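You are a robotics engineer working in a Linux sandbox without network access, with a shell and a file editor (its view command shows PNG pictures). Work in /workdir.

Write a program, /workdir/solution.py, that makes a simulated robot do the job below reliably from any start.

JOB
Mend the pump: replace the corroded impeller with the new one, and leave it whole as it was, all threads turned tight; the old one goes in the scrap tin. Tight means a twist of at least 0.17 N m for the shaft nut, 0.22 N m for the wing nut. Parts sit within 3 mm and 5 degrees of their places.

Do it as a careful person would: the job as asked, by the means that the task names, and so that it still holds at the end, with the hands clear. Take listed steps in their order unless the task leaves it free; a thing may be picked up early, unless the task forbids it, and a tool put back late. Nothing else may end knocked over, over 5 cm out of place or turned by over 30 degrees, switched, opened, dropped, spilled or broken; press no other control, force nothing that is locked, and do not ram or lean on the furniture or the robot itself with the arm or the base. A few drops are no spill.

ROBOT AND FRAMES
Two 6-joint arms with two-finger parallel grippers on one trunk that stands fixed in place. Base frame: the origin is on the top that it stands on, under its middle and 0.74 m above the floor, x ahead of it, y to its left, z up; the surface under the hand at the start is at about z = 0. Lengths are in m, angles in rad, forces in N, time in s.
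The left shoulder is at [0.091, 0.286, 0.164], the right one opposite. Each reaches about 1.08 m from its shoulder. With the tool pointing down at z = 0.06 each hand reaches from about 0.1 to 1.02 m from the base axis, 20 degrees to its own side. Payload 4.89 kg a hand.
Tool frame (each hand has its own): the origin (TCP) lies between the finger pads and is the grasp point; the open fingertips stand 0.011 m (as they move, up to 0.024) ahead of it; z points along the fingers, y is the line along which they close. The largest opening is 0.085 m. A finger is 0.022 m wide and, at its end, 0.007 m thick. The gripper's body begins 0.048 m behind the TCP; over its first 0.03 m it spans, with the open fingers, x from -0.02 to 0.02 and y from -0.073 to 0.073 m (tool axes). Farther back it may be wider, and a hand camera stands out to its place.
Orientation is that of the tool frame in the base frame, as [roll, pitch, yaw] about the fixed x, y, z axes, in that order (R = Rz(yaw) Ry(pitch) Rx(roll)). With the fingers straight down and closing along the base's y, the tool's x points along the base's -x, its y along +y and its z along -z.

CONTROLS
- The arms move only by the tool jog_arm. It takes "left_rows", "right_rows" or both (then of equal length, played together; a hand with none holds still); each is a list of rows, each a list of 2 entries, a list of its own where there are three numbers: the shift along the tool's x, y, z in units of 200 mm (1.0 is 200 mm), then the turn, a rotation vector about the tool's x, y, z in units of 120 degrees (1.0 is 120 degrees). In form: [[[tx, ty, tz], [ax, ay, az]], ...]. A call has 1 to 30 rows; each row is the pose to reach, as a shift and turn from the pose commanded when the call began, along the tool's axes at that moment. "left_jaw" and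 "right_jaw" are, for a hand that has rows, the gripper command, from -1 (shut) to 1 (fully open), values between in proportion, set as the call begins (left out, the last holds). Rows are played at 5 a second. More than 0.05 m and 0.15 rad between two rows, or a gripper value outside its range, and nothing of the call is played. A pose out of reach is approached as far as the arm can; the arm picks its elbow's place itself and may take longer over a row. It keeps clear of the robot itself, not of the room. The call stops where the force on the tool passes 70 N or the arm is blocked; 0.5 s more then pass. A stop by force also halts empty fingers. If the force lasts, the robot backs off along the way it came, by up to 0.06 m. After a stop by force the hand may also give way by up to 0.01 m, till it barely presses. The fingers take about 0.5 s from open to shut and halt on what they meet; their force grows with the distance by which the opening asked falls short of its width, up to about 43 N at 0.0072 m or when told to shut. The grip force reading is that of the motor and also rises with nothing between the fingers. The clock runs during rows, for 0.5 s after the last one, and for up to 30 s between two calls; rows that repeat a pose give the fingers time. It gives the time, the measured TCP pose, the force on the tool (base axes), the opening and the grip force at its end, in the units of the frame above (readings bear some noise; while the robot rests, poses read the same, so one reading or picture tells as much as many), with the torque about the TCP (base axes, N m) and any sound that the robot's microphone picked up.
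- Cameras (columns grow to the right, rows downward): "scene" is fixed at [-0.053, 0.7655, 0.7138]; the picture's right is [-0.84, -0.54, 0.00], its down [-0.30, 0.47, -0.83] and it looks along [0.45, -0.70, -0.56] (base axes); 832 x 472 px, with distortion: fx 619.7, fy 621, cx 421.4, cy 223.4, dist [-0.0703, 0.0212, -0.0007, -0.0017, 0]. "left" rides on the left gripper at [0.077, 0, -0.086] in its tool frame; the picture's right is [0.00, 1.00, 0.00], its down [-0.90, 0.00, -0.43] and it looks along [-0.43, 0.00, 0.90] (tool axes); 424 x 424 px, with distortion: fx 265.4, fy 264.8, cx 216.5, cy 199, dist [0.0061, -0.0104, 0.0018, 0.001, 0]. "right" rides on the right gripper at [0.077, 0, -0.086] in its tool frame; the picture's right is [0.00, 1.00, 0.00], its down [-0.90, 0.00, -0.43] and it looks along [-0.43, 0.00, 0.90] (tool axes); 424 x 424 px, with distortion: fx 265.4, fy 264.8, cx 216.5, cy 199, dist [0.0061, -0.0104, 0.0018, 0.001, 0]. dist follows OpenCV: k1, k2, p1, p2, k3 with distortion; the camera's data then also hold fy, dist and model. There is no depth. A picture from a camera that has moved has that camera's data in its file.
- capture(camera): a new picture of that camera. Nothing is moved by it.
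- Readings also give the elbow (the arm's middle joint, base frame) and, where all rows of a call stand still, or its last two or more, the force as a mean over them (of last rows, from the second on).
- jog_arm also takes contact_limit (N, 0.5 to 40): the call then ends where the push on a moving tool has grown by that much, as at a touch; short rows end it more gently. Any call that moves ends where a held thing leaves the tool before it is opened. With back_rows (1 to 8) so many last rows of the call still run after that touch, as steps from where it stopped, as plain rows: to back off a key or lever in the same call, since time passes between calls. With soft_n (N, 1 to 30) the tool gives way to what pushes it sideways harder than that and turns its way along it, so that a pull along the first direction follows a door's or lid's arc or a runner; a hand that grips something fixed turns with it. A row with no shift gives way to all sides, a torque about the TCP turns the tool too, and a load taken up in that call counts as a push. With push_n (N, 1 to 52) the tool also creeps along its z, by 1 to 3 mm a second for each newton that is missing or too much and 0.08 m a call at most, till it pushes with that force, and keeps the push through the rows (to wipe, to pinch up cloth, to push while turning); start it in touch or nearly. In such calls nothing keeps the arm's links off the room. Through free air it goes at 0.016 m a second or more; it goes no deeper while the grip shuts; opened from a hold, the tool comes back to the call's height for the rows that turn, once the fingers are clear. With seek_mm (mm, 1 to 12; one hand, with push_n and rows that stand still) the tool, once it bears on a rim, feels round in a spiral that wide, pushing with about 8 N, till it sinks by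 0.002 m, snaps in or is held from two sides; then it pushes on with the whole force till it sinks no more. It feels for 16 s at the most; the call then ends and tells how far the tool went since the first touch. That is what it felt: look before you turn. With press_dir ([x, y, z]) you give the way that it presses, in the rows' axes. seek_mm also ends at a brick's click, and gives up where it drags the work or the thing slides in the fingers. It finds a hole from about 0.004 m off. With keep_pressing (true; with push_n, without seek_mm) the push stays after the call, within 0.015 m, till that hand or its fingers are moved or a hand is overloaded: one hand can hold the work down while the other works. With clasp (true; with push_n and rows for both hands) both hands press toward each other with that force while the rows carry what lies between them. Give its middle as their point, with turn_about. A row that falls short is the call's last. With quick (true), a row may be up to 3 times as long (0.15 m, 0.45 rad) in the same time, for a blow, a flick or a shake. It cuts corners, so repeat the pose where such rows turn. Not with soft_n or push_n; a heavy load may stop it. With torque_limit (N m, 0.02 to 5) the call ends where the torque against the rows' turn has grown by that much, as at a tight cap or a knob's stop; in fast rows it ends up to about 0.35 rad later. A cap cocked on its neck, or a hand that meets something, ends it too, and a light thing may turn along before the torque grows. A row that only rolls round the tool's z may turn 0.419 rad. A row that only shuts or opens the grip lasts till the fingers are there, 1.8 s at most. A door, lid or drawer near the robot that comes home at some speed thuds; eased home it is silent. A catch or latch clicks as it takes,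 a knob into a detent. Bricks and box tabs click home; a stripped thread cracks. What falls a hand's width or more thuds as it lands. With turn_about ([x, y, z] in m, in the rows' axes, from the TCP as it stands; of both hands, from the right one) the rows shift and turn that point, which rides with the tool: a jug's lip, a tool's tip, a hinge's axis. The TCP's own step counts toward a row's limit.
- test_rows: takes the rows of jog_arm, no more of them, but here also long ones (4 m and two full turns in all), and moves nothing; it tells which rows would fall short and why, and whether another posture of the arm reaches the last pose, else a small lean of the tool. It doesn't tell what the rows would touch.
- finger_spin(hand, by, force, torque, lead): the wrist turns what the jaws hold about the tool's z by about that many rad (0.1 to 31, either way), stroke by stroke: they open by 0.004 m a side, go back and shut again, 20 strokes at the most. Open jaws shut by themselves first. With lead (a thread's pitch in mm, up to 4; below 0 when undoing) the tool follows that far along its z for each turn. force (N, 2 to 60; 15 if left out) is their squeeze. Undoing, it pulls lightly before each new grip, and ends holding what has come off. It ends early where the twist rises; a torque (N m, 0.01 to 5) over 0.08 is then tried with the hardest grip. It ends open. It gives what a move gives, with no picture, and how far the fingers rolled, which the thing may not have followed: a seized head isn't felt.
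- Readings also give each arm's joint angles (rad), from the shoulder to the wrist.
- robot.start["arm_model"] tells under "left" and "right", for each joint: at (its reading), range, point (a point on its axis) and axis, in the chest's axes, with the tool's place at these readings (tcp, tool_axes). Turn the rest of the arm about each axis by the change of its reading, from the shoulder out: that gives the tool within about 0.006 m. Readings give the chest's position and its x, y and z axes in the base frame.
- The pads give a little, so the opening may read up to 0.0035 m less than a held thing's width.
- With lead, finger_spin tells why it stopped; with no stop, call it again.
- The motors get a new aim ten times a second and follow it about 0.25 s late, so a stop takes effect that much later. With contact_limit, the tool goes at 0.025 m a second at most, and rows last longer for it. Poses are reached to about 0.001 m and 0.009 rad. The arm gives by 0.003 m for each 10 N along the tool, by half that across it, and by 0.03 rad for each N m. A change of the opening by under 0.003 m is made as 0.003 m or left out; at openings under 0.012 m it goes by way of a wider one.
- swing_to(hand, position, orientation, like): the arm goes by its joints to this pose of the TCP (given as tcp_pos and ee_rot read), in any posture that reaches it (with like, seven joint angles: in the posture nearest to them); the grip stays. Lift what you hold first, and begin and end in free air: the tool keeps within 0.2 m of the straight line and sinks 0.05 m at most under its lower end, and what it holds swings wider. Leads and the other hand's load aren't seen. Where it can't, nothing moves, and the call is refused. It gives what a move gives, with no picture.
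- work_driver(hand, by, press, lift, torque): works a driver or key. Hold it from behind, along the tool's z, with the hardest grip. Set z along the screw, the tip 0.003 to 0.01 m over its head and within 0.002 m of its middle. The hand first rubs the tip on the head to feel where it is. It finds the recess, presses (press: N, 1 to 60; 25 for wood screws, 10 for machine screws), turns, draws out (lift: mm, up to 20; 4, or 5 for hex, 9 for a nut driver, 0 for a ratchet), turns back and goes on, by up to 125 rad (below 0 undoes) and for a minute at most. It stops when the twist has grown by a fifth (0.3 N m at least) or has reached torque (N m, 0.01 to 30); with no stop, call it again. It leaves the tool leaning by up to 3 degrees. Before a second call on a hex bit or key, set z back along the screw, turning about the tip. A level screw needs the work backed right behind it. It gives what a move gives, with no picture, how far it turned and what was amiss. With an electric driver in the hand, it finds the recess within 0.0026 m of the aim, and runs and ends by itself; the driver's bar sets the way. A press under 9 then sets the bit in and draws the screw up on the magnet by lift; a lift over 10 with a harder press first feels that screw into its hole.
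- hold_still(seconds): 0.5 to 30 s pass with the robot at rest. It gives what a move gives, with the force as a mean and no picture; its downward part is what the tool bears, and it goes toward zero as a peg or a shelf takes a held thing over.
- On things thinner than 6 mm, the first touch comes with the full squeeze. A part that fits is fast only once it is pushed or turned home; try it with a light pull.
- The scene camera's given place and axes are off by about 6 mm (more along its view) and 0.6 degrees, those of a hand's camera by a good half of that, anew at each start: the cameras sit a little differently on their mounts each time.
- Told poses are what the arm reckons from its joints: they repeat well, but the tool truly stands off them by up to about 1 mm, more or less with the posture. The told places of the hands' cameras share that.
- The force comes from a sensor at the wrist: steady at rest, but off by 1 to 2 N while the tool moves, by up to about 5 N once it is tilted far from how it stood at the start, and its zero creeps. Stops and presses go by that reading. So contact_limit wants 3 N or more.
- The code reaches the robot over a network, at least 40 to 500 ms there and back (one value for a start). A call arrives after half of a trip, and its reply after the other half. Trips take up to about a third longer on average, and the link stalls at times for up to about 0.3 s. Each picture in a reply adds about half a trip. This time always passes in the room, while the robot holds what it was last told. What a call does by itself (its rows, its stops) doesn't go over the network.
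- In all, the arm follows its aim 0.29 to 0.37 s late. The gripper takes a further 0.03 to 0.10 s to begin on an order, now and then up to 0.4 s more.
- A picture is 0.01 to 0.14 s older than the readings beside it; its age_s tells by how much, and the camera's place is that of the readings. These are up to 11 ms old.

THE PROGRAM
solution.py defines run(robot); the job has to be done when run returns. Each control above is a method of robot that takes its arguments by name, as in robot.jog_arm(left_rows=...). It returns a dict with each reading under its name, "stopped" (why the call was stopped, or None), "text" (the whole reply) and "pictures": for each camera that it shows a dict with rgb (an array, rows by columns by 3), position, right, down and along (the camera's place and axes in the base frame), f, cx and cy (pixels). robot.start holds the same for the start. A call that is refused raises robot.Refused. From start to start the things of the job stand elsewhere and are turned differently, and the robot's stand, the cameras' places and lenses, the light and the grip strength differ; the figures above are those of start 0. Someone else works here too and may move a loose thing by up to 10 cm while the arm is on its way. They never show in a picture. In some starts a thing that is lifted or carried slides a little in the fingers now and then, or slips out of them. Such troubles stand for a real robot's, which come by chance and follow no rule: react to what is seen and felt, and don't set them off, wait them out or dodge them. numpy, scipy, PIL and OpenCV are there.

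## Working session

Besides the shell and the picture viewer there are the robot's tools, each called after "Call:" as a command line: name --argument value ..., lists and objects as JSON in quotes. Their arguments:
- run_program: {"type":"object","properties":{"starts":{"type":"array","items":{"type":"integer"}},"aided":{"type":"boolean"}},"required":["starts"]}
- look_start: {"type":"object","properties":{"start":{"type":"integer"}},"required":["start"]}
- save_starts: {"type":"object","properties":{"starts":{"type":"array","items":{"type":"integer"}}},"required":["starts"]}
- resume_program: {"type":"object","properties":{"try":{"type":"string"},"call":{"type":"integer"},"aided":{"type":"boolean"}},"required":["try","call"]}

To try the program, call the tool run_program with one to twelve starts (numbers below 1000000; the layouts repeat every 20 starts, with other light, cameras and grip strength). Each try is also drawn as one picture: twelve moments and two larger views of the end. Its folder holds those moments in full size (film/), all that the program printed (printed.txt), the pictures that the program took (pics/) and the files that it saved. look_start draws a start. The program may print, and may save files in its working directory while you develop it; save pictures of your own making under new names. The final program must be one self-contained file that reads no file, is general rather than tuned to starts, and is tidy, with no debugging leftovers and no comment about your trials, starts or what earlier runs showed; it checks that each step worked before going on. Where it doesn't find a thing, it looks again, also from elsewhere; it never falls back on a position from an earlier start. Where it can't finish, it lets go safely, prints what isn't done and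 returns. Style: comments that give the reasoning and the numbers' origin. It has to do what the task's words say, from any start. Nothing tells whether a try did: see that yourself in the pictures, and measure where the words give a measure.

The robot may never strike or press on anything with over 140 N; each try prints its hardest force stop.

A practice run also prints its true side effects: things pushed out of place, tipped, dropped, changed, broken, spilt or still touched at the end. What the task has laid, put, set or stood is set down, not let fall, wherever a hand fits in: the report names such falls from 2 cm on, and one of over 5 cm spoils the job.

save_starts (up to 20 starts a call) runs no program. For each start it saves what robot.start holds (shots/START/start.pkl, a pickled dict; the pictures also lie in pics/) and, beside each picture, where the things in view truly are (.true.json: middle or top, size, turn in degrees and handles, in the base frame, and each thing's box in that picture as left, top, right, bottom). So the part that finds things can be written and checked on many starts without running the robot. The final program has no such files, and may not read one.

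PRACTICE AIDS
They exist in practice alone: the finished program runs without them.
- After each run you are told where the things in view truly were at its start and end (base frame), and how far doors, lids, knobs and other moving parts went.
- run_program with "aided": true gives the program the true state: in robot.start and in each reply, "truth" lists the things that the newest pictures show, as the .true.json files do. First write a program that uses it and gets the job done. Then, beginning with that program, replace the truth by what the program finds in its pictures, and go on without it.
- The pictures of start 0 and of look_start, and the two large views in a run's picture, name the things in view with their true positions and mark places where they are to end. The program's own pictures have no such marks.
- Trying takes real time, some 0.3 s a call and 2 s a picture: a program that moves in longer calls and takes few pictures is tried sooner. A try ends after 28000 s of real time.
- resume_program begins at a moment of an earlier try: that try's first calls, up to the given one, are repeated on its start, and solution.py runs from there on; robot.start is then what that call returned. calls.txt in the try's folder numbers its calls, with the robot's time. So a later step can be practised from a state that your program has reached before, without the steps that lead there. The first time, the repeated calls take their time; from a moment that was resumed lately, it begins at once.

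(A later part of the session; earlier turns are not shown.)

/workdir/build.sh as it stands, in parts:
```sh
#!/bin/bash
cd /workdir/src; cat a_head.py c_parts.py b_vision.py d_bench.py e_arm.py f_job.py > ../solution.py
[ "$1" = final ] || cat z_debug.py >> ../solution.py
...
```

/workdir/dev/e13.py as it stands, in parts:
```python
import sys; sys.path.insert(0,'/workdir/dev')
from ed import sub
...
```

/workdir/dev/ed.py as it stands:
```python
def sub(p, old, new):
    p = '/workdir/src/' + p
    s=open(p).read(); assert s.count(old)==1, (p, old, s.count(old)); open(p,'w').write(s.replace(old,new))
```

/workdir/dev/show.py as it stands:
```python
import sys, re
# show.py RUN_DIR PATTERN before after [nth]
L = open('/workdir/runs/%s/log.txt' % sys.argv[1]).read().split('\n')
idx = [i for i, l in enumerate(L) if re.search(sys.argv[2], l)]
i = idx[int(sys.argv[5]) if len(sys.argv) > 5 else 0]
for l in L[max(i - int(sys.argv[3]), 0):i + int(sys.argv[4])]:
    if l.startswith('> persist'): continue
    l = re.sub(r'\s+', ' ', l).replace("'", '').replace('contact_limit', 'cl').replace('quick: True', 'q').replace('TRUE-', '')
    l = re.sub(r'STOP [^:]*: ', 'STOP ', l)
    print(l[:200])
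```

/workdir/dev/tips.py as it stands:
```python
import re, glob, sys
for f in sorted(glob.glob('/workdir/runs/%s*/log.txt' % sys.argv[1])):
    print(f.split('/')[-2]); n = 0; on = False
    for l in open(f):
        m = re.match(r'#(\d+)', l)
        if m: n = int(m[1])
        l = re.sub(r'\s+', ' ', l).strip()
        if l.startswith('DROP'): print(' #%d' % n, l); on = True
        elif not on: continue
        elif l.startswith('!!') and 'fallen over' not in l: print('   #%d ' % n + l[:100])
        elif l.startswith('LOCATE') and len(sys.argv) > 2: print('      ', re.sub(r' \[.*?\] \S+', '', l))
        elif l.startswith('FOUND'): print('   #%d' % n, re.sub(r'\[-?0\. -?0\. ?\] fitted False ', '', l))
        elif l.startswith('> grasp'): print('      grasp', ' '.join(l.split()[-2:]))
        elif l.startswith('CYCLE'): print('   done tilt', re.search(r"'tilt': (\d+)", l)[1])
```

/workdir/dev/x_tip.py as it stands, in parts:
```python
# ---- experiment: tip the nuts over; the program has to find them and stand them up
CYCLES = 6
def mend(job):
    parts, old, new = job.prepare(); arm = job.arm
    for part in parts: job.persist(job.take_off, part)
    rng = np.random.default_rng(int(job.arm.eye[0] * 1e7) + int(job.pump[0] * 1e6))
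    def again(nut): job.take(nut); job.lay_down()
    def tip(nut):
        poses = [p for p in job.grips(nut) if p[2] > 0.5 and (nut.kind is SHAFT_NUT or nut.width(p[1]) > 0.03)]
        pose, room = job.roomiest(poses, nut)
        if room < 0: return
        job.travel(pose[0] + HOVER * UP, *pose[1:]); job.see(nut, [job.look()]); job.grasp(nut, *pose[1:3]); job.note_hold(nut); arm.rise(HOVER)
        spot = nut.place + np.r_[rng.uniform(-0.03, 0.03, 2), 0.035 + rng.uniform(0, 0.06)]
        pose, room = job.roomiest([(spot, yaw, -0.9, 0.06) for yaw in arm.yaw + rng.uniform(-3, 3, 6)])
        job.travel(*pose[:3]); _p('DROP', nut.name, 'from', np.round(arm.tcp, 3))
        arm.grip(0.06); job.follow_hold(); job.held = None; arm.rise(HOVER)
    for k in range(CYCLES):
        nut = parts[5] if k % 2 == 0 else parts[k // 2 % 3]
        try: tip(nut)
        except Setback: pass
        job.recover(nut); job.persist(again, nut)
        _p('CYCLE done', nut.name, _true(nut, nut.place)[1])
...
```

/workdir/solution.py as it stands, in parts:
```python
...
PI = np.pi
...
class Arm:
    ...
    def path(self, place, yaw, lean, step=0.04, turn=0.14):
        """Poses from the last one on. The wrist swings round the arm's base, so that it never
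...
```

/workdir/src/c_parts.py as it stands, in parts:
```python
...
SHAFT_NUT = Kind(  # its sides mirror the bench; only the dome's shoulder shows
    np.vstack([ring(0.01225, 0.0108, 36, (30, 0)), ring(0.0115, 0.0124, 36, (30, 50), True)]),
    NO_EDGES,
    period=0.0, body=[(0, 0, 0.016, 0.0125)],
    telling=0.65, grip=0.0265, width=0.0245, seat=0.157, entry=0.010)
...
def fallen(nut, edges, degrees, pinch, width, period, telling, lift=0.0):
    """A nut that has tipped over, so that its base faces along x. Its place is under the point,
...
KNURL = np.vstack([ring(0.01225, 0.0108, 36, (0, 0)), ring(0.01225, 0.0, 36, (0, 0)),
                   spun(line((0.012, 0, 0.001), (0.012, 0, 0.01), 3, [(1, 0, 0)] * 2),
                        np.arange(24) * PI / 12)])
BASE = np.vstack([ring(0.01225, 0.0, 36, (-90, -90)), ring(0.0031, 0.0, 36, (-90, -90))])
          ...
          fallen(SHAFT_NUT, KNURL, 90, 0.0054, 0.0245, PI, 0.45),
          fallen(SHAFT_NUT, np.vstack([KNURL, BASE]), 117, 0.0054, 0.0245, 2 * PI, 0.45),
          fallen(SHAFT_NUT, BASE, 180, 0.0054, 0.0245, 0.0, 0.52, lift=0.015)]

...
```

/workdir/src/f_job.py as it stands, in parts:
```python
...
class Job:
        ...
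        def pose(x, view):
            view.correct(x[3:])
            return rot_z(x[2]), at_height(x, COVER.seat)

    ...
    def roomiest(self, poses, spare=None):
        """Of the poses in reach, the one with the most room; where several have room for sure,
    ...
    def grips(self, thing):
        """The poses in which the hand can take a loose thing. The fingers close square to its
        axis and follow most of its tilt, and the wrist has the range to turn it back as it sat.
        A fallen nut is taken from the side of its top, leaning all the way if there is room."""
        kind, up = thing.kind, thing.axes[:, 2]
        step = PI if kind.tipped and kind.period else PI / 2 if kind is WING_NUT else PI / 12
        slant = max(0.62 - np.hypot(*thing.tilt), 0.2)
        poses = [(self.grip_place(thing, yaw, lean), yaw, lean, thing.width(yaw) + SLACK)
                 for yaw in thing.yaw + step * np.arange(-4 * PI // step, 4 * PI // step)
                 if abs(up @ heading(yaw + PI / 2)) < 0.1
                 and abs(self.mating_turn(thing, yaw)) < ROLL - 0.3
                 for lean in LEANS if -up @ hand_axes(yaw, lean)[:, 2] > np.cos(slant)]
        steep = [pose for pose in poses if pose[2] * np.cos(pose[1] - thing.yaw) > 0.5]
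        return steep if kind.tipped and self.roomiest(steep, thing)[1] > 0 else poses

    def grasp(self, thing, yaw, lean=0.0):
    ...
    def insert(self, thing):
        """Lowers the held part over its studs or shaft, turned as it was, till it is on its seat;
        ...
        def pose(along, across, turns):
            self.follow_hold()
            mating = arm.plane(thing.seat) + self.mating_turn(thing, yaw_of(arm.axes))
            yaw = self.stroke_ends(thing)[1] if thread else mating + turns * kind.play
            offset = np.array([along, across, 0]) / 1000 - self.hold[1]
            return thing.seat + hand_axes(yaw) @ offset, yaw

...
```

```bash
cd /workdir; for d in 021_start13 021_start6 020_start106; do ls -l --time-style=+%T runs/$d/[0-9]*.pkl | awk 'NR%8==1{printf "%s=%s ", substr($7,length($7)-6,3), $6} END{print ""}'; done; uptime
```

```text
005=15:59:14 021=15:59:48 074=16:03:49 172=16:11:33 228=16:15:25 258=16:16:49 287=16:18:11 323=16:19:44 352=16:20:52 380=16:21:56 409=16:23:14 438=16:24:37 468=16:26:00 499=16:27:29 530=16:28:55 560=16:30:17 591=16:31:44 616=16:32:48 647=16:34:19 675=16:35:34 701=16:36:46 
005=15:59:14 021=15:59:53 074=16:04:04 171=16:12:01 227=16:16:04 256=16:17:25 286=16:19:08 315=16:20:34 346=16:22:01 376=16:23:32 406=16:24:58 435=16:26:35 465=16:28:22 492=16:29:50 516=16:30:58 546=16:32:47 
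005=15:01:55 021=15:02:41 074=15:07:24 171=15:14:42 227=15:18:17 261=15:19:55 295=15:21:28 362=15:24:29 466=15:29:28 570=15:34:02 
 16:39:17 up 10:08,  0 users,  load average: 0.03, 0.05, 0.07
```

```bash
cd /workdir; cat > dev/e14.py <<'E'
import sys; sys.path.insert(0,'/workdir/dev')
from ed import sub
sub('f_job.py', '''        steep = [pose for pose in poses if pose[2] * np.cos(pose[1] - thing.yaw) > 0.5]
        return steep if kind.tipped and self.roomiest(steep, thing)[1] > 0 else poses
''', '''        for side in (1, -1) if kind.tipped else ():  # with the camera low, it can be turned most
            steep = [(place, yaw, lean, opening) for place, yaw, lean, opening in poses
                     if side * lean > 0.5 and side * kind.period * np.cos(yaw - thing.yaw) >= 0]
            if self.roomiest(steep, thing)[1] > 0:
                return steep
        return poses
''')
sub('c_parts.py', '''          fallen(SHAFT_NUT, np.vstack([KNURL, BASE]), 117, 0.0054, 0.0245, 2 * PI, 0.45),
''', '')
E
python dev/e14.py; ./build.sh; sed -i 's/^CYCLES = 6/CYCLES = 5/; s/nut = parts\[5\] if k % 2 == 0 else parts\[k \/\/ 2 % 3\]/nut = parts[(5, 0, 1, 5, 2)[k]]/' dev/x_tip.py; cat dev/x_tip.py >> solution.py
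```

```text
1519 ../solution.py
```

Call:
run_program --starts '[1,2,4,6,7,9,11,12,13,15,17,19]' --aided true

```text
start 1: the program ran to its end; ended at 1207 s after 639 calls; force stops 7, the hardest at 95 N; side effects: none; picture: runs/022_start1/film.png
truly, at the start (base frame, m): new impeller middle [0.191, -0.122, 0.013], turned 19.0 degrees; pump cover middle [0.254, 0.05, 0.181], turned -90.0 degrees; wing nut middle [0.314, 0.05, 0.174], turned -90.0 degrees; wing nut middle [0.203, 0.114, 0.174], turned -90.0 degrees; wing nut middle [0.203, -0.014, 0.174], turned -90.0 degrees; scrap tin top [0.23, -0.295, 0.004], turned -90.0 degrees; leaflet middle [0.452, -0.285, 0.133], turned -79.0 degrees
truly, at the end (base frame, m): diffuser plate middle [0.41, 0.05, 0.014], turned 165.0 degrees; pump cover middle [0.315, 0.25, 0.026], turned -90.0 degrees; shaft nut middle [0.67, 0.528, 0.013], turned 29.0 degrees; wing nut middle [0.571, 0.08, 0.011], turned 9.0 degrees
Stopped: the shaft nut is out of reach. Not done: finding the things.
t 1207.3 calls 639

start 2: the program ran to its end; ended at 1272 s after 621 calls; force stops 0; side effects: none; picture: runs/022_start2/film.png
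truly, at the start (base frame, m): new impeller middle [0.203, 0.095, 0.013], turned 154.0 degrees; diffuser plate middle [0.34, 0.1, 0.162], turned -90.0 degrees; pump cover middle [0.354, 0.1, 0.181], turned -90.0 degrees; shaft nut middle [0.34, 0.1, 0.165], turned -90.0 degrees; wing nut middle [0.414, 0.1, 0.174], turned -90.0 degrees; wing nut middle [0.303, 0.164, 0.174], turned -90.0 degrees; wing nut middle [0.303, 0.036, 0.174], turned -90.0 degrees; scrap tin top [0.227, -0.069, 0.004], turned -75.0 degrees; leaflet middle [0.59, -0.11, 0.133], turned -89.0 degrees
truly, at the end (base frame, m): new impeller middle [0.203, 0.095, 0.013], turned 154.0 degrees; diffuser plate middle [0.5, 0.2, 0.014], turned -90.0 degrees; pump cover middle [0.354, 0.3, 0.026], turned -90.0 degrees; shaft nut middle [0.45, 0.43, 0.008], turned 156.0 degrees; wing nut middle [0.37, -0.22, 0.011], turned 63.0 degrees; wing nut middle [0.55, 0.36, 0.011], turned -139.0 degrees; wing nut middle [0.659, 0.249, 0.011], turned 0.0 degrees; corroded impeller middle [0.34, 0.1, 0.144], turned -90.0 degrees; scrap tin top [0.227, -0.069, 0.004], turned -75.0 degrees
The pump is mended.
t 1271.7 calls 621

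start 4: the program ran to its end; ended at 1348 s after 700 calls; force stops 0; side effects: none; picture: runs/022_start4/film.png
truly, at the start (base frame, m): new impeller middle [0.392, 0.001, 0.013], turned -99.0 degrees; diffuser plate middle [0.34, 0.15, 0.162], turned -90.0 degrees; pump cover middle [0.354, 0.15, 0.181], turned -90.0 degrees; shaft nut middle [0.34, 0.15, 0.165], turned -90.0 degrees; wing nut middle [0.414, 0.15, 0.174], turned -90.0 degrees; wing nut middle [0.303, 0.214, 0.174], turned -90.0 degrees; wing nut middle [0.303, 0.086, 0.174], turned -90.0 degrees; scrap tin top [0.33, -0.195, 0.004], turned -90.0 degrees; leaflet middle [0.592, -0.18, 0.133], turned -97.0 degrees
truly, at the end (base frame, m): new impeller middle [0.392, 0.001, 0.013], turned -99.0 degrees; diffuser plate middle [0.18, 0.15, 0.014], turned -90.0 degrees; pump cover middle [0.365, 0.35, 0.026], turned -90.0 degrees; shaft nut middle [0.65, 0.241, 0.008], turned 27.0 degrees; wing nut middle [0.55, 0.17, 0.011], turned 149.0 degrees; wing nut middle [0.19, -0.03, 0.011], turned 9.0 degrees; wing nut middle [0.56, 0.34, 0.011], turned 41.0 degrees; corroded impeller middle [0.34, 0.15, 0.144], turned -90.0 degrees; scrap tin top [0.33, -0.195, 0.004], turned -90.0 degrees
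The pump is mended.
t 1348.1 calls 700

start 6: the program ran to its end; ended at 1249 s after 574 calls; force stops 0; side effects: none; picture: runs/022_start6/film.png
truly, at the start (base frame, m): new impeller middle [0.316, -0.064, 0.013], turned 142.0 degrees; diffuser plate middle [0.29, 0.1, 0.162], turned -90.0 degrees; pump cover middle [0.304, 0.1, 0.181], turned -90.0 degrees; shaft nut middle [0.29, 0.1, 0.165], turned -90.0 degrees; wing nut middle [0.364, 0.1, 0.174], turned -90.0 degrees; wing nut middle [0.253, 0.164, 0.174], turned -90.0 degrees; wing nut middle [0.253, 0.036, 0.174], turned -90.0 degrees; scrap tin top [0.28, -0.245, 0.004], turned -90.0 degrees; leaflet middle [0.544, -0.056, 0.133], turned -101.0 degrees
truly, at the end (base frame, m): new impeller middle [0.316, -0.064, 0.013], turned 142.0 degrees; diffuser plate middle [0.49, 0.261, 0.014], turned -90.0 degrees; pump cover middle [0.345, 0.3, 0.026], turned -90.0 degrees; shaft nut middle [0.18, -0.08, 0.008], turned -32.0 degrees; wing nut middle [0.469, 0.43, 0.011], turned 17.0 degrees; wing nut middle [0.6, 0.39, 0.011], turned 63.0 degrees; wing nut middle [0.4, 0.54, 0.011], turned 43.0 degrees; corroded impeller middle [0.29, 0.1, 0.144], turned -90.0 degrees; scrap tin top [0.28, -0.245, 0.004], turned -90.0 degrees
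The pump is mended.
t 1249.0 calls 574

start 7: the program ran to its end; ended at 1238 s after 657 calls; force stops 0; side effects: none; picture: runs/022_start7/film.png
truly, at the start (base frame, m): new impeller middle [0.34, 0.016, 0.013], turned 142.0 degrees; diffuser plate middle [0.29, 0.15, 0.162], turned -90.0 degrees; pump cover middle [0.304, 0.15, 0.181], turned -90.0 degrees; shaft nut middle [0.29, 0.15, 0.165], turned -90.0 degrees; wing nut middle [0.364, 0.15, 0.174], turned -90.0 degrees; wing nut middle [0.253, 0.214, 0.174], turned -90.0 degrees; wing nut middle [0.253, 0.086, 0.174], turned -90.0 degrees; scrap tin top [0.225, -0.144, 0.004], turned -83.0 degrees; leaflet middle [0.545, -0.054, 0.133], turned -79.0 degrees
truly, at the end (base frame, m): new impeller middle [0.34, 0.016, 0.013], turned 142.0 degrees; diffuser plate middle [0.52, 0.239, 0.014], turned -120.0 degrees; pump cover middle [0.413, 0.349, 0.026], turned -90.0 degrees; shaft nut middle [0.179, 0.0, 0.008], turned -128.0 degrees; wing nut middle [0.599, 0.389, 0.011], turned 66.0 degrees; wing nut middle [0.56, 0.519, 0.011], turned -13.0 degrees; corroded impeller middle [0.29, 0.15, 0.144], turned -90.0 degrees; scrap tin top [0.225, -0.144, 0.004], turned -83.0 degrees
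The pump is mended.
t 1237.6 calls 657

start 9: the program ran to its end; ended at 1115 s after 531 calls; force stops 0; side effects: none; picture: runs/022_start9/film.png
truly, at the start (base frame, m): new impeller middle [0.498, 0.146, 0.013], turned -88.0 degrees; diffuser plate middle [0.34, 0.15, 0.162], turned -90.0 degrees; pump cover middle [0.354, 0.15, 0.181], turned -90.0 degrees; shaft nut middle [0.34, 0.15, 0.165], turned -90.0 degrees; wing nut middle [0.414, 0.15, 0.174], turned -90.0 degrees; wing nut middle [0.303, 0.214, 0.174], turned -90.0 degrees; wing nut middle [0.303, 0.086, 0.174], turned -90.0 degrees; scrap tin top [0.33, -0.195, 0.004], turned -90.0 degrees; leaflet middle [0.573, -0.195, 0.133], turned -101.0 degrees
truly, at the end (base frame, m): new impeller middle [0.498, 0.146, 0.013], turned -88.0 degrees; diffuser plate middle [0.18, 0.15, 0.014], turned -90.0 degrees; pump cover middle [0.445, 0.35, 0.026], turned -90.0 degrees; shaft nut middle [0.651, 0.14, 0.008], turned 172.0 degrees; wing nut middle [0.18, -0.03, 0.011], turned 15.0 degrees; wing nut middle [0.601, 0.26, 0.011], turned 84.0 degrees; wing nut middle [0.62, 0.411, 0.011], turned -167.0 degrees; corroded impeller middle [0.34, 0.15, 0.144], turned -90.0 degrees; scrap tin top [0.33, -0.195, 0.004], turned -90.0 degrees
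The pump is mended.
t 1115.2 calls 531

start 11: the program ran to its end; ended at 892 s after 416 calls; force stops 0; side effects: none; picture: runs/022_start11/film.png
truly, at the start (base frame, m): new impeller middle [0.019, 0.112, 0.013], turned -23.0 degrees; diffuser plate middle [0.24, 0.2, 0.162], turned -90.0 degrees; pump cover middle [0.254, 0.2, 0.181], turned -90.0 degrees; shaft nut middle [0.24, 0.2, 0.165], turned -90.0 degrees; wing nut middle [0.314, 0.2, 0.174], turned -90.0 degrees; wing nut middle [0.203, 0.264, 0.174], turned -90.0 degrees; wing nut middle [0.203, 0.136, 0.174], turned -90.0 degrees; scrap tin top [0.226, -0.023, 0.004], turned 179.0 degrees; leaflet middle [0.475, 0.076, 0.133], turned -93.0 degrees; scrap tin middle [0.226, -0.023, 0.015], turned 179.0 degrees
truly, at the end (base frame, m): new impeller middle [0.019, 0.112, 0.013], turned -23.0 degrees; diffuser plate middle [0.35, 0.36, 0.014], turned -90.0 degrees; pump cover middle [0.254, -0.21, 0.026], turned -90.0 degrees; wing nut middle [0.601, 0.44, 0.011], turned 99.0 degrees; wing nut middle [0.09, -0.161, 0.011], turned 36.0 degrees; corroded impeller middle [0.24, 0.2, 0.144], turned -90.0 degrees; scrap tin top [0.226, -0.023, 0.004], turned 179.0 degrees; scrap tin middle [0.226, -0.023, 0.015], turned 179.0 degrees
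The pump is mended.
t 892.3 calls 416

start 12: the program ran to its end; ended at 925 s after 427 calls; force stops 0; side effects: none; picture: runs/022_start12/film.png
truly, at the start (base frame, m): new impeller middle [0.146, -0.009, 0.013], turned 173.0 degrees; pump cover middle [0.204, 0.15, 0.181], turned -90.0 degrees; wing nut middle [0.264, 0.15, 0.174], turned -90.0 degrees; wing nut middle [0.153, 0.214, 0.174], turned -90.0 degrees; wing nut middle [0.153, 0.086, 0.174], turned -90.0 degrees; scrap tin top [0.18, -0.195, 0.004], turned -90.0 degrees; leaflet middle [0.447, -0.17, 0.133], turned -79.0 degrees
truly, at the end (base frame, m): diffuser plate middle [0.25, -0.051, 0.014], turned -75.0 degrees; pump cover middle [0.405, 0.189, 0.026], turned -90.0 degrees; shaft nut middle [0.46, 0.301, 0.008], turned 136.0 degrees; wing nut middle [0.54, 0.26, 0.011], turned 29.0 degrees; wing nut middle [0.54, 0.13, 0.011], turned -1.0 degrees; wing nut middle [0.33, 0.31, 0.011], turned 114.0 degrees
The pump is mended.
t 925.1 calls 427

start 13: the program ran to its end; ended at 1978 s after 1076 calls; force stops 0; side effects: none; picture: runs/022_start13/film.png
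truly, at the start (base frame, m): new impeller middle [0.329, -0.003, 0.013], turned -165.0 degrees; diffuser plate middle [0.29, 0.15, 0.162], turned -90.0 degrees; pump cover middle [0.304, 0.15, 0.181], turned -90.0 degrees; shaft nut middle [0.29, 0.15, 0.165], turned -90.0 degrees; wing nut middle [0.364, 0.15, 0.174], turned -90.0 degrees; wing nut middle [0.253, 0.214, 0.174], turned -90.0 degrees; wing nut middle [0.253, 0.086, 0.174], turned -90.0 degrees; scrap tin top [0.202, -0.138, 0.004], turned 89.0 degrees; leaflet middle [0.538, -0.07, 0.133], turned -99.0 degrees
truly, at the end (base frame, m): new impeller middle [0.329, -0.003, 0.013], turned -165.0 degrees; diffuser plate middle [0.46, 0.229, 0.014], turned -105.0 degrees; pump cover middle [0.365, 0.35, 0.026], turned -90.0 degrees; shaft nut middle [0.6, 0.5, 0.008], turned 131.0 degrees; wing nut middle [0.55, 0.38, 0.011], turned 48.0 degrees; wing nut middle [0.47, 0.48, 0.011], turned 21.0 degrees; wing nut middle [0.62, 0.27, 0.011], turned -14.0 degrees; corroded impeller middle [0.29, 0.15, 0.144], turned -90.0 degrees; scrap tin top [0.202, -0.138, 0.004], turned 89.0 degrees; leaflet middle [0.538, -0.07, 0.133], turned -99.0 degrees
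The pump is mended.
t 1977.9 calls 1076

start 15: the program ran to its end; ended at 1313 s after 618 calls; force stops 0; side effects: none; picture: runs/022_start15/film.png
truly, at the start (base frame, m): new impeller middle [0.135, -0.048, 0.013], turned 169.0 degrees; diffuser plate middle [0.29, 0.1, 0.162], turned -90.0 degrees; pump cover middle [0.304, 0.1, 0.181], turned -90.0 degrees; shaft nut middle [0.29, 0.1, 0.165], turned -90.0 degrees; wing nut middle [0.364, 0.1, 0.174], turned -90.0 degrees; wing nut middle [0.253, 0.164, 0.174], turned -90.0 degrees; wing nut middle [0.253, 0.036, 0.174], turned -90.0 degrees; scrap tin top [0.298, -0.143, 0.004], turned 76.0 degrees; leaflet middle [0.524, -0.223, 0.133], turned -81.0 degrees
truly, at the end (base frame, m): new impeller middle [0.135, -0.048, 0.013], turned 169.0 degrees; diffuser plate middle [0.34, 0.271, 0.014], turned -105.0 degrees; pump cover middle [0.504, 0.14, 0.026], turned -90.0 degrees; wing nut middle [0.491, 0.34, 0.011], turned -180.0 degrees; wing nut middle [0.61, 0.27, 0.011], turned -177.0 degrees; corroded impeller middle [0.29, 0.1, 0.144], turned -90.0 degrees; scrap tin top [0.298, -0.143, 0.004], turned 76.0 degrees
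The pump is mended.
t 1313.1 calls 618

start 17: the program ran to its end; ended at 1024 s after 514 calls; force stops 1, the hardest at 70 N; side effects: none; picture: runs/022_start17/film.png
truly, at the start (base frame, m): new impeller middle [0.207, -0.032, 0.013], turned -124.0 degrees; diffuser plate middle [0.29, 0.15, 0.162], turned -90.0 degrees; pump cover middle [0.304, 0.15, 0.181], turned -90.0 degrees; shaft nut middle [0.29, 0.15, 0.165], turned -90.0 degrees; wing nut middle [0.364, 0.15, 0.174], turned -90.0 degrees; wing nut middle [0.253, 0.214, 0.174], turned -90.0 degrees; wing nut middle [0.253, 0.086, 0.174], turned -90.0 degrees; scrap tin top [0.28, -0.195, 0.004], turned -90.0 degrees; leaflet middle [0.56, -0.046, 0.133], turned -82.0 degrees
truly, at the end (base frame, m): new impeller middle [0.207, -0.032, 0.013], turned -124.0 degrees; diffuser plate middle [0.47, 0.24, 0.014], turned -120.0 degrees; pump cover middle [0.365, 0.35, 0.026], turned -90.0 degrees; shaft nut middle [0.36, -0.03, 0.008], turned -93.0 degrees; wing nut middle [0.57, 0.41, 0.011], turned -174.0 degrees; wing nut middle [0.46, 0.489, 0.011], turned 98.0 degrees; corroded impeller middle [0.29, 0.15, 0.144], turned -90.0 degrees; scrap tin top [0.28, -0.195, 0.004], turned -90.0 degrees
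Stopped: the wing nut 3 is nowhere to be seen lying so that it can be taken. Not done: finding the things.
t 1024.0 calls 514

start 19: the program ran to its end; ended at 525 s after 230 calls; force stops 0; side effects: turbine nut is still touched; picture: runs/022_start19/film.png
truly, at the start (base frame, m): new impeller middle [0.126, -0.012, 0.013], turned 150.0 degrees; pump cover middle [0.204, 0.15, 0.181], turned -90.0 degrees; wing nut middle [0.264, 0.15, 0.174], turned -90.0 degrees; wing nut middle [0.153, 0.086, 0.174], turned -90.0 degrees; leaflet middle [0.463, -0.124, 0.133], turned -82.0 degrees
truly, at the end (base frame, m): diffuser plate middle [0.261, -0.03, 0.014], turned -60.0 degrees; pump cover middle [0.404, 0.201, 0.026], turned -88.0 degrees; shaft nut middle [0.331, 0.31, 0.058], turned 86.0 degrees; wing nut middle [0.47, 0.32, 0.011], turned 52.0 degrees; corroded impeller middle [0.19, 0.15, 0.144], turned -90.0 degrees; leaflet middle [0.463, -0.124, 0.133], turned -82.0 degrees
Traceback (most recent call last):
  File "solution.py", line 1517, in run
    try: _run(_Robot(robot))
         ~~~~^^^^^^^^^^^^^^^
  File "solution.py", line 1404, in run
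    job.mend()
    ~~~~~~~~^^
  File "solution.py", line 1539, in mend
    try: tip(nut)
         ~~~^^^^^
  File "solution.py", line 1535, in tip
    job.travel(*pose[:3]); _p('DROP', nut.name, 'from', np.round(arm.tcp, 3))
                ~~~~^^^^
TypeError: 'NoneType' object is not subscriptable

t 525.1 calls 230
```

```bash
cd /workdir; sed -i "s/elif l.startswith('FOUND'): print.*/elif l.startswith('FOUND'): print('   #%d' % n, re.sub(r'.*tipped', 'found', l), end='')/; s/elif l.startswith('> grasp'): print.*/elif l.startswith('> grasp'): print(' | lean', l.split()[-1][:-3], end='')/; s/print(' #%d' % n, l); on/print('\\\\n #%d' % n, l, end=''); on/" dev/tips.py; python dev/tips.py 022 | cut -c1-420 | grep -v '^$'
```

```text
022_start1
 #232 DROP shaft nut from [0.41 0.466 0.078]   #251 found 90 err [-0.6 2.4 3. ] tilt 90 | lean 0.6   #283 found 0 err [-0.4 -0.5 0. ] tilt 0 | lean 0.0   done tilt 0
 | lean 0.6
 #306 DROP wing nut 1 from [0.49 0.168 0.093]   #325 found 0 err [0.1 0.1 0. ] tilt 0 | lean 0.0   done tilt 0
 | lean 0.6
 #349 DROP wing nut 2 from [0.554 0.086 0.043]   #375 found 118 err [-0.2 3.7 6. ] tilt 118 | lean 0.6   #407 found 0 err [0.3 0.1 0. ] tilt 0 | lean 0.0   done tilt 0
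 | lean 0.6
 #431 DROP shaft nut from [0.42 0.418 0.057]   #509 found 90 err [ 1.2 -1.4 5. ] tilt 90   #511 !! Setback: stopped in row 5 (left hand): the force on the tool passed its limit at 86 N (the readin
   #527 found 90 err [ 1.4 -1.4 5. ] tilt 90   #529 !! Setback: stopped in row 6 (left hand): the force on the tool passed its limit at 70 N (the readin
   #545 found 90 err [ 1.9 -0.9 5. ] tilt 90   #547 !! Setback: stopped in row 4 (left hand): the force on the tool passed its limit at 81 N (the readin
   #563 found 90 err [ 0.3 -2. 5. ] tilt 90   #565 !! Setback: stopped in row 9 (left hand): the force on the tool passed its limit at 70 N (the readin
   #581 found 90 err [ 1.5 -1.4 5. ] tilt 90   #583 !! Setback: stopped in row 5 (left hand): the force on the tool passed its limit at 70 N (the readin
   #599 found 90 err [ 1.7 -1.3 5. ] tilt 90   #601 !! Setback: stopped in row 8 (left hand): the force on the tool passed its limit at 95 N (the readin
   #603 !! Setback: stopped in row 3 (left hand): the arm was blocked; the commanded pose is now the measure
   #619 found 90 err [ 1.7 -1.1 5. ] tilt 90   #621 !! Setback: stopped in row 7 (left hand): the force on the tool passed its limit at 70 N (the readin
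   #637 found 90 err [ 1.6 -1. 5. ] tilt 90   #637 !! GiveUp: the shaft nut is out of reach
022_start11
022_start12
 #329 DROP shaft nut from [0.469 0.286 0.048]   #349 found 90 err [ 0.9 -1.7 4. ] tilt 90 | lean 0.0   #380 found 0 err [-1. 0.6 0. ] tilt 0 | lean 0.0   done tilt 0
   #411 found 0 err [0.1 0.1 0. ] tilt 0 | lean 0.0   done tilt 0
022_start13
 #862 DROP shaft nut from [0.603 0.5 0.093]   #881 found 0 err [0. 0.6 0. ] tilt 0 | lean 0.0   done tilt 0
 | lean 0.6   #901 !! Setback: the fingers did not close on the wing nut 1
   #918 found 0 err [-0.2 -0.2 0. ] tilt 0 | lean 0.0   done tilt 0
 | lean 0.6
 #942 DROP wing nut 2 from [0.493 0.487 0.047]   #961 found 90 err [ 3.2 -3.3 5. ] tilt 90 | lean -0.6   #967 !! Setback: stopped in row 3 (left hand): the held thing left the tool; the commanded pose is now th
   #984 found 0 err [-0.4 -0.3 0. ] tilt 0 | lean 0.0   done tilt 0
 | lean 0.6
 #1008 DROP shaft nut from [0.611 0.519 0.058]   #1027 found 0 err [0.2 0.4 0. ] tilt 0 | lean 0.0   done tilt 0
 | lean 0.6   #1051 !! Setback: stopped in row 15 (left hand): the arm was blocked (forearm on something outside); the c
 | lean 0.0   done tilt 0
022_start15
 #230 DROP shaft nut from [0.571 0.458 0.065]   #249 found 0 err [-0.6 0.3 0. ] tilt 0 | lean 0.0   done tilt 0
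 | lean 0.6
 #272 DROP wing nut 1 from [0.492 0.336 0.057]   #291 found 90 err [1.4 3. 5. ] tilt 90 | lean 0.6   #323 found 0 err [ 0.1 -0.4 0. ] tilt 0 | lean 0.0   done tilt 0
 | lean 0.6
 #347 DROP wing nut 2 from [0.406 0.487 0.092]   #366 found 0 err [ 0.8 -0.3 0. ] tilt 0 | lean 0.0   done tilt 0
 | lean 0.6
 #390 DROP shaft nut from [0.576 0.475 0.052]   #409 found 90 err [-0.7 -2.2 5. ] tilt 90 | lean 0.6   #441 found 180 err [-0.4 -0.3 0. ] tilt 180 | lean 0.6   #473 found 90 err [ 1.4 -1.7 3. ] tilt 90 | lean 0.6   #480 !! Setback: the fingers did not close on the shaft nut
   #497 found 90 err [-0.3 -2.6 2. ] tilt 90 | lean 0.0   #528 found 0 err [ 0. -0.3 0. ] tilt 0 | lean 0.0   done tilt 0
 | lean 0.6
 #551 DROP wing nut 3 from [0.632 0.282 0.056]   #570 found 118 err [-0.8 3.5 6. ] tilt 118 | lean 0.6   #602 found 0 err [-0.3 0.1 0. ] tilt 0 | lean 0.0   done tilt 0
022_start17
 #256 DROP shaft nut from [0.623 0.5 0.044]   #275 found 90 err [-1.1 1.6 5. ] tilt 90 | lean 0.0   #308 found 0 err [ 0.3 -0.6 0. ] tilt 0 | lean 0.0   done tilt 0
 | lean 0.6
 #333 DROP wing nut 1 from [0.581 0.361 0.091]   #352 found 0 err [0.2 0.7 0. ] tilt 0 | lean 0.0   done tilt 0
 | lean 0.6
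 #376 DROP wing nut 2 from [0.46 0.512 0.072]   #395 found 0 err [-0. 0.6 0. ] tilt 0 | lean 0.0   done tilt 0
   #427 found 0 err [ 0.9 -0.1 0. ] tilt 0 | lean 0.0   done tilt 0
 | lean 0.6   #452 !! Setback: stopped in row 7 (left hand): the force on the tool passed its limit at 70 N (the readin
   #512 !! GiveUp: the wing nut 3 is nowhere to be seen lying so that it can be taken
022_start19
022_start2
 #233 DROP shaft nut from [0.46 0.48 0.06]   #252 found 90 err [0. 2.3 2. ] tilt 90 | lean 0.6   #284 found 0 err [-0.2 -0.1 0. ] tilt 0 | lean 0.0   done tilt 0
   #316 found 0 err [ 0.9 -0.3 0. ] tilt 0 | lean 0.0   done tilt 0
 | lean 0.6
 #341 DROP wing nut 2 from [0.563 0.373 0.091]   #360 found 118 err [0.7 3.5 6. ] tilt 118 | lean 0.6   #392 found 0 err [0.9 0.7 0. ] tilt 0 | lean 0.0   done tilt 0
 | lean 0.6
 #416 DROP shaft nut from [0.43 0.415 0.088]   #435 found 90 err [ 0.6 -2.2 4. ] tilt 90 | lean 0.6   #467 found 180 err [0.9 1. 0. ] tilt 180 | lean 0.6   #499 found 90 err [ 1.1 -1.4 5. ] tilt 90 | lean 0.6   #531 found 0 err [0.1 0.4 0. ] tilt 0 | lean 0.0   done tilt 0
 | lean 0.6
 #554 DROP wing nut 3 from [0.686 0.261 0.072]   #573 found 118 err [-1.5 3.7 6. ] tilt 118 | lean 0.6   #605 found 0 err [0.3 0.1 0. ] tilt 0 | lean 0.0   done tilt 0
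022_start4
 #231 DROP shaft nut from [0.647 0.243 0.05 ]   #250 found 180 err [ 0.3 -0.1 0. ] tilt 180 | lean 0.6   #282 found 90 err [-1.8 2. 2. ] tilt 90 | lean 0.6   #315 found 0 err [-0. -0.1 0. ] tilt 0 | lean 0.0   done tilt 0
 | lean 0.6
 #340 DROP wing nut 1 from [0.569 0.192 0.056]   #359 found 118 err [1.4 3.1 6. ] tilt 118 | lean 0.6   #391 found 0 err [-0.1 -0.6 0. ] tilt 0 | lean 0.0   done tilt 0
 | lean 0.6
 #416 DROP wing nut 2 from [ 0.206 -0.034 0.046]   #444 found 90 err [ 0.5 -4.5 8.8] tilt 90 | lean -0.6   #450 !! Setback: the fingers did not close on the wing nut 2
   #476 found 90 err [-1.2 -4.1 5. ] tilt 90 | lean 0.6   #509 found 0 err [-161.1 -76.8 130.8] tilt 0   #570 found 0 err [ 0.3 -0.1 0. ] tilt 0 | lean 0.0   done tilt 0
 | lean 0.6   #592 !! Setback: the fingers did not close on the shaft nut
   #610 found 0 err [-0.5 -0.2 0. ] tilt 0 | lean 0.0   done tilt 0
 | lean 0.6
 #633 DROP wing nut 3 from [0.569 0.291 0.05 ]   #652 found 118 err [ 2.2 -2.6 6. ] tilt 118 | lean 0.6   #684 found 0 err [-0.1 -0.2 0. ] tilt 0 | lean 0.0   done tilt 0
022_start6
 #230 DROP shaft nut from [0.579 0.527 0.068]   #249 found 90 err [1.4 2.1 3. ] tilt 90 | lean 0.6   #283 found 0 err [-0.2 -1.5 0. ] tilt 0 | lean 0.0   done tilt 0
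 | lean 0.6
 #309 DROP wing nut 1 from [0.496 0.443 0.068]   #328 found 118 err [ 2.3 -3.3 6. ] tilt 118 | lean 0.6   #360 found 0 err [ 0.5 -0.3 0. ] tilt 0 | lean 0.0   done tilt 0
   #391 found 0 err [ 0.8 -0.1 0. ] tilt 0 | lean 0.0   done tilt 0
 | lean 0.6
 #417 DROP shaft nut from [ 0.175 -0.068 0.056]   #436 found 180 err [-0. -1.2 0. ] tilt 180 | lean 0.6   #442 !! Setback: the fingers did not close on the shaft nut
   #459 found 180 err [ 0.8 -1. 0. ] tilt 180 | lean 0.6   #491 found 90 err [ 1.8 -2.1 5. ] tilt 90 | lean 0.0   #522 found 0 err [-1. -1.2 0. ] tilt 0 | lean 0.0   done tilt 0
   #558 found 0 err [ 1.3 -0.3 0. ] tilt 0 | lean 0.0   done tilt 0
022_start7
 #230 DROP shaft nut from [0.479 0.643 0.08 ]   #249 found 90 err [-1.3 -0.2 5. ] tilt 90 | lean -0.6   #282 found 180 err [ 0.9 -1.2 0. ] tilt 180 | lean 0.6   #315 found 90 err [ 1.1 -2.7 6. ] tilt 90 | lean -0.6   #348 found 0 err [ 0.8 -0.8 0. ] tilt 0 | lean 0.0   done tilt 0
 | lean 0.6
 #373 DROP wing nut 1 from [0.59 0.417 0.036]   #392 found 90 err [1.7 5.2 5. ] tilt 90 | lean -0.6   #424 found 0 err [0.6 0.4 0. ] tilt 0 | lean 0.0   done tilt 0
   #455 found 0 err [0.8 1. 0. ] tilt 0 | lean 0.0   done tilt 0
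 | lean 0.6
 #481 DROP shaft nut from [ 0.188 -0.024 0.038]   #500 found 180 err [0.7 0.1 0. ] tilt 180 | lean 0.6   #533 found 90 err [ 1.1 -2.5 5. ] tilt 90 | lean 0.6   #565 found 0 err [ 1. -0.2 0. ] tilt 0 | lean 0.0   done tilt 0
 | lean 0.6
 #590 DROP wing nut 3 from [0.552 0.556 0.06 ]   #609 found 118 err [ 0.4 -2.1 6. ] tilt 118 | lean 0.6   #641 found 0 err [0.6 0.5 0. ] tilt 0 | lean 0.0   done tilt 0
022_start9
 #234 DROP shaft nut from [0.656 0.106 0.078]   #254 found 180 err [-0.3 0. 0. ] tilt 180 | lean 0.6   #286 found 90 err [0.6 2.4 1. ] tilt 90 | lean 0.0   #319 found 0 err [-0.5 0.1 0. ] tilt 0 | lean 0.0   done tilt 0
 | lean 0.6
 #344 DROP wing nut 1 from [ 0.177 -0.044 0.082]   #365 found 0 err [ 0. -0.2 0. ] tilt 0 | lean 0.0   done tilt 0
 | lean 0.6   #386 !! Setback: the fingers did not close on the wing nut 2
   #403 found 0 err [0.4 0. 0. ] tilt 0 | lean 0.0   done tilt 0
 | lean 0.6   #424 !! Setback: the fingers did not close on the shaft nut
   #442 found 0 err [-1.3 -0.3 0. ] tilt 0 | lean 0.0   done tilt 0
 | lean 0.6
 #464 DROP wing nut 3 from [0.648 0.42 0.079]   #483 found 118 err [-2. 3.2 6. ] tilt 118 | lean 0.6   #515 found 0 err [-0.1 -0.4 0. ] tilt 0 | lean 0.0   done tilt 0
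```

```bash
cd /workdir; python dev/show.py 022_start1 '^#511 ' 5 4 | cut -c1-190; python dev/show.py 022_start1 '^#529 ' 3 2 | cut -c1-190;  python dev/show.py 022_start1 '^#601 ' 3 7 | cut -c1-190; echo; python dev/show.py 022_start13 '^#1051 ' 4 2; echo; python dev/show.py 022_start17 '^#452 ' 4 5; echo; grep -n '^!!\|^FOUND' runs/022_start13/log.txt | head -40 | cut -c1-170
```

```text
LOCATE 0.59 t90 [0.671 0.527 0.001] -1.06 | 0.64 t0 [0.673 0.526 0.002] -2.06 | 0.37 t180 [0.672 0.525 0.001] -2.06
FOUND <shaft nut [0.6712 0.5266 0. ] -1.061> [-0. 0.] fitted False tipped 90 err [ 1.2 -1.4 5. ] tilt 90
> pick_up <shaft nut [0.6712 0.5266 0. ] -1.061>
#510 t=1012.9 l r5 {} [0.5694 0.53 0.3377] y-1.132 F [ 1.7 -0.1 -0.1] Tz -0.01 w 0.0851 g 0.1 
#511 t=1014.5 l r5 {q, jaw: -0.09} [0.6492 0.5249 0.3349] y-1.037 F [-0.5 -0.9 0.3] Tz 0.02 w 0.0384 g 0.3 STOP the force on the tool passed its limit a 
!! Setback: stopped in row 5 (left hand): the force on the tool passed its limit at 86 N (the readings are from after the stop); the commanded pose is now the measured one
> recover <shaft nut [0.6712 0.5266 0. ] -1.061>
#512 t=1015.9 l r3 {jaw: 0.23} [0.6439 0.5229 0.3361] y-1.043 F [-16.5 -7.2 3.8] Tz 0.22 w 0.0524 g 0.0 
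FOUND <shaft nut [0.6714 0.5266 0. ] -1.059> [-0. 0.] fitted False tipped 90 err [ 1.4 -1.4 5. ] tilt 90
> pick_up <shaft nut [0.6714 0.5266 0. ] -1.059>
#528 t=1039.7 l r5 {} [0.57 0.53 0.3376] y-1.128 F [1.2 0.4 0.3] Tz -0.01 w 0.0851 g 0.0 
#529 t=1041.4 l r6 {q, jaw: -0.09} [0.646 0.5282 0.3376] y-1.079 F [ 1. -0.4 0.5] Tz -0.04 w 0.0391 g 0.1 STOP the force on the tool passed its limit a 
!! Setback: stopped in row 6 (left hand): the force on the tool passed its limit at 70 N (the readings are from after the stop); the commanded pose is now the measured one
FOUND <shaft nut [0.6717 0.5267 0. ] -1.058> [0. 0.] fitted False tipped 90 err [ 1.7 -1.3 5. ] tilt 90
> pick_up <shaft nut [0.6717 0.5267 0. ] -1.058>
#600 t=1148.1 l r5 {} [0.5697 0.5302 0.3376] y-1.131 F [ 1. -0.9 0.2] Tz 0.0 w 0.0851 g 0.1 
#601 t=1150.2 l r9 {q, jaw: -0.09} [0.6335 0.5334 0.3369] y-1.041 F [-2.1 -0.2 2.1] Tz 0.03 w 0.0384 g 0.5 STOP the force on the tool passed its limit a 
!! Setback: stopped in row 8 (left hand): the force on the tool passed its limit at 95 N (the readings are from after the stop); the commanded pose is now the measured one
> recover <shaft nut [0.6717 0.5267 0. ] -1.058>
#602 t=1151.6 l r3 {jaw: 0.23} [0.6274 0.5328 0.3354] y-1.050 F [-24. -3.1 -1.1] Tz 0.0 w 0.0517 g 0.0 
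> find <shaft nut [0.6717 0.5267 0. ] -1.058>
> look_round [0.6717 0.5267 0. ]
#603 t=1153.5 l r12 {q} [0.6102 0.5282 0.3373] y-0.886 F [ 2. -0.2 1. ] Tz 0.05 w 0.0521 g 0.1 STOP the arm was blocked; the commanded pose TEXT [the left wrist leant on something, up to 101

SEE wing nut 3 True pic 1047 agree 0.61 [0.6221 0.2729 0. ] 3.004 moved [-0.4 -0.5] err [ 0.1 -0.1 0. ] dyaw 3.1 tilt 0
#1048 t=1918.3 l r3 {} [0.6239 0.2823 0.0771] y-1.762 F [ 0.8 0.2 -0.3] Tz -0.01 w 0.036 g 45.0 IN-HAND [ 7.6 -0.1 27.7] tilt 0 yaw 90
#1049 t=1919.9 l r4 {} [0.624 0.2823 0.169 ] y-1.761 F [1.2 0.9 0. ] Tz -0.03 w 0.036 g 44.9 IN-HAND [ 7.4 -0.1 27.7] tilt 1 yaw 90
#1050 t=1924.7 l r20 {} [0.614 0.2781 0.1688] y-2.599 F [-0.8 0.4 1.5] Tz -0.14 w 0.036 g 45.0 IN-HAND [-6.1 -0. 24.2] tilt 86 yaw 90
#1051 t=1929.1 l r17 {cl: 8} [0.6236 0.2876 0.1129] y-2.596 F [-0.3 0.8 1.8] Tz -0.15 w 0.036 g 44.1 STOP the arm was blocked (forearm on somethi TEXT [the left forearm leant on something, up to 61 N,
!! Setback: stopped in row 15 (left hand): the arm was blocked (forearm on something outside); the commanded pose is now the measured one

#449 t=913.4 capture m-c [-0.3 0.4 0.8]
SEE wing nut 3 True pic 449 agree 0.55 [0.6191 0.2897 0. ] -0.092 moved [-0.9 -0.9] err [ 0.1 -0.3 0. ] dyaw 7.7 tilt 1
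#450 t=914.9 l r3 {} [0.6218 0.2997 0.0775] y-1.791 F [ 0.9 -2.1 -1.2] Tz -0.09 w 0.036 g 43.6 IN-HAND [ 7.8 -0.5 29.2] tilt 1 yaw 91
#451 t=917.3 l r8 {} [0.6215 0.299 0.3556] y-1.791 F [ 1.7 -1.5 -1.7] Tz -0.13 w 0.036 g 43.7 IN-HAND [ 7.7 -0.2 29.4] tilt 1 yaw 91
#452 t=919.3 l r23 {} [0.6946 0.376 0.359 ] y-1.182 F [-2.3 -1.2 -0.5] Tz 0.07 w 0.036 g 43.2 STOP the force on the tool passed its limit a IN-HAND [ 5.1 -1. 33.8] tilt 20 yaw 91
!! Setback: stopped in row 7 (left hand): the force on the tool passed its limit at 70 N (the readings are from after the stop); the commanded pose is now the measured one
> recover <wing nut 3 [0.6191 0.2897 0. ] -0.092>
#453 t=920.5 l r11 {cl: 15} [0.6937 0.375 0.3626] y-1.180 F [-6.9 -5.4 -7.7] Tz 0.06 w 0.036 g 43.1 STOP the force on the tool changed by as much IN-HAND [ 5.1 -0. 33.4] tilt 20 yaw 91
#454 t=922.9 l r3 {jaw: 0.18} [0.6907 0.3743 0.3632] y-1.182 F [-5.7 -2.7 -1.2] Tz 0.04 w 0.0503 g 0.1 TEXT [heard: thud, thud] 

211:!! Setback: stopped in row 5 (left hand): the held thing left the tool; the commanded pose is now the measured one
306:FOUND <wing nut 3 [ 0.2559 -0.0903  0.0034] 0.914> [-0.  0.] fitted False tipped 90 err [  20.9 -171.3  -18.6] tilt 0
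393:FOUND <wing nut 3 [ 0.2562 -0.0896  0.    ] 0.998> [-0.  0.] fitted False tipped 90 err [  21.2 -170.6  -22. ] tilt 0
470:FOUND <wing nut 3 [ 0.2555 -0.0903  0.0022] 0.912> [-0.  0.] fitted False tipped 90 err [  20.5 -171.3  -19.8] tilt 0
479:!! Setback: the hand met something on its way
563:FOUND <wing nut 3 [0.267  0.2037 0.1818] -0.311> [0. 0.] fitted False tipped 0 err [ 32.  122.7 159.8] tilt 0
662:FOUND <wing nut 3 [0.3756 0.1523 0.1444] 0.917> [-0.  0.] fitted False tipped 0 err [140.6  71.3 122.4] tilt 0
760:FOUND <wing nut 3 [ 0.2556 -0.0899  0.    ] 0.901> [-0.  0.] fitted False tipped 90 err [  20.6 -170.9  -22. ] tilt 0
845:FOUND <wing nut 3 [0.2456 0.2249 0.1278] -0.362> [-0. -0.] fitted False tipped 0 err [ 10.6 143.9 105.8] tilt 0
891:FOUND <wing nut 3 [0.3648 0.15   0.1572] -0.952> [0. 0.] fitted False tipped 0 err [129.8  69.  135.2] tilt 0
995:FOUND <wing nut 3 [0.2351 0.0807 0.0197] -1.534> [0. 0.] fitted False tipped 0 err [ 0.1 -0.3 -2.3] tilt 0
1163:FOUND <shaft nut [0.607  0.5636 0.    ] 1.484> [-0.  0.] fitted False tipped 0 err [0.  0.6 0. ] tilt 0
1197:!! Setback: the fingers did not close on the wing nut 1
1221:FOUND <wing nut 1 [0.5478 0.2878 0.    ] 0.835> [0. 0.] fitted False tipped 0 err [-0.2 -0.2  0. ] tilt 0
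1286:FOUND <wing nut 2 [0.4982 0.4857 0.    ] 2.370> [-0. -0.] fitted False tipped 90 err [ 3.2 -3.3  5. ] tilt 90
1297:!! Setback: stopped in row 3 (left hand): the held thing left the tool; the commanded pose is now the measured one
1321:FOUND <wing nut 2 [0.4706 0.5317 0.    ] 3.499> [-0.  0.] fitted False tipped 0 err [-0.4 -0.3  0. ] tilt 0
1385:FOUND <shaft nut [0.6142 0.5604 0.    ] 1.694> [-0.  0.] fitted False tipped 0 err [0.2 0.4 0. ] tilt 0
1424:!! Setback: stopped in row 15 (left hand): the arm was blocked (forearm on something outside); the commanded pose is now the measured one
```

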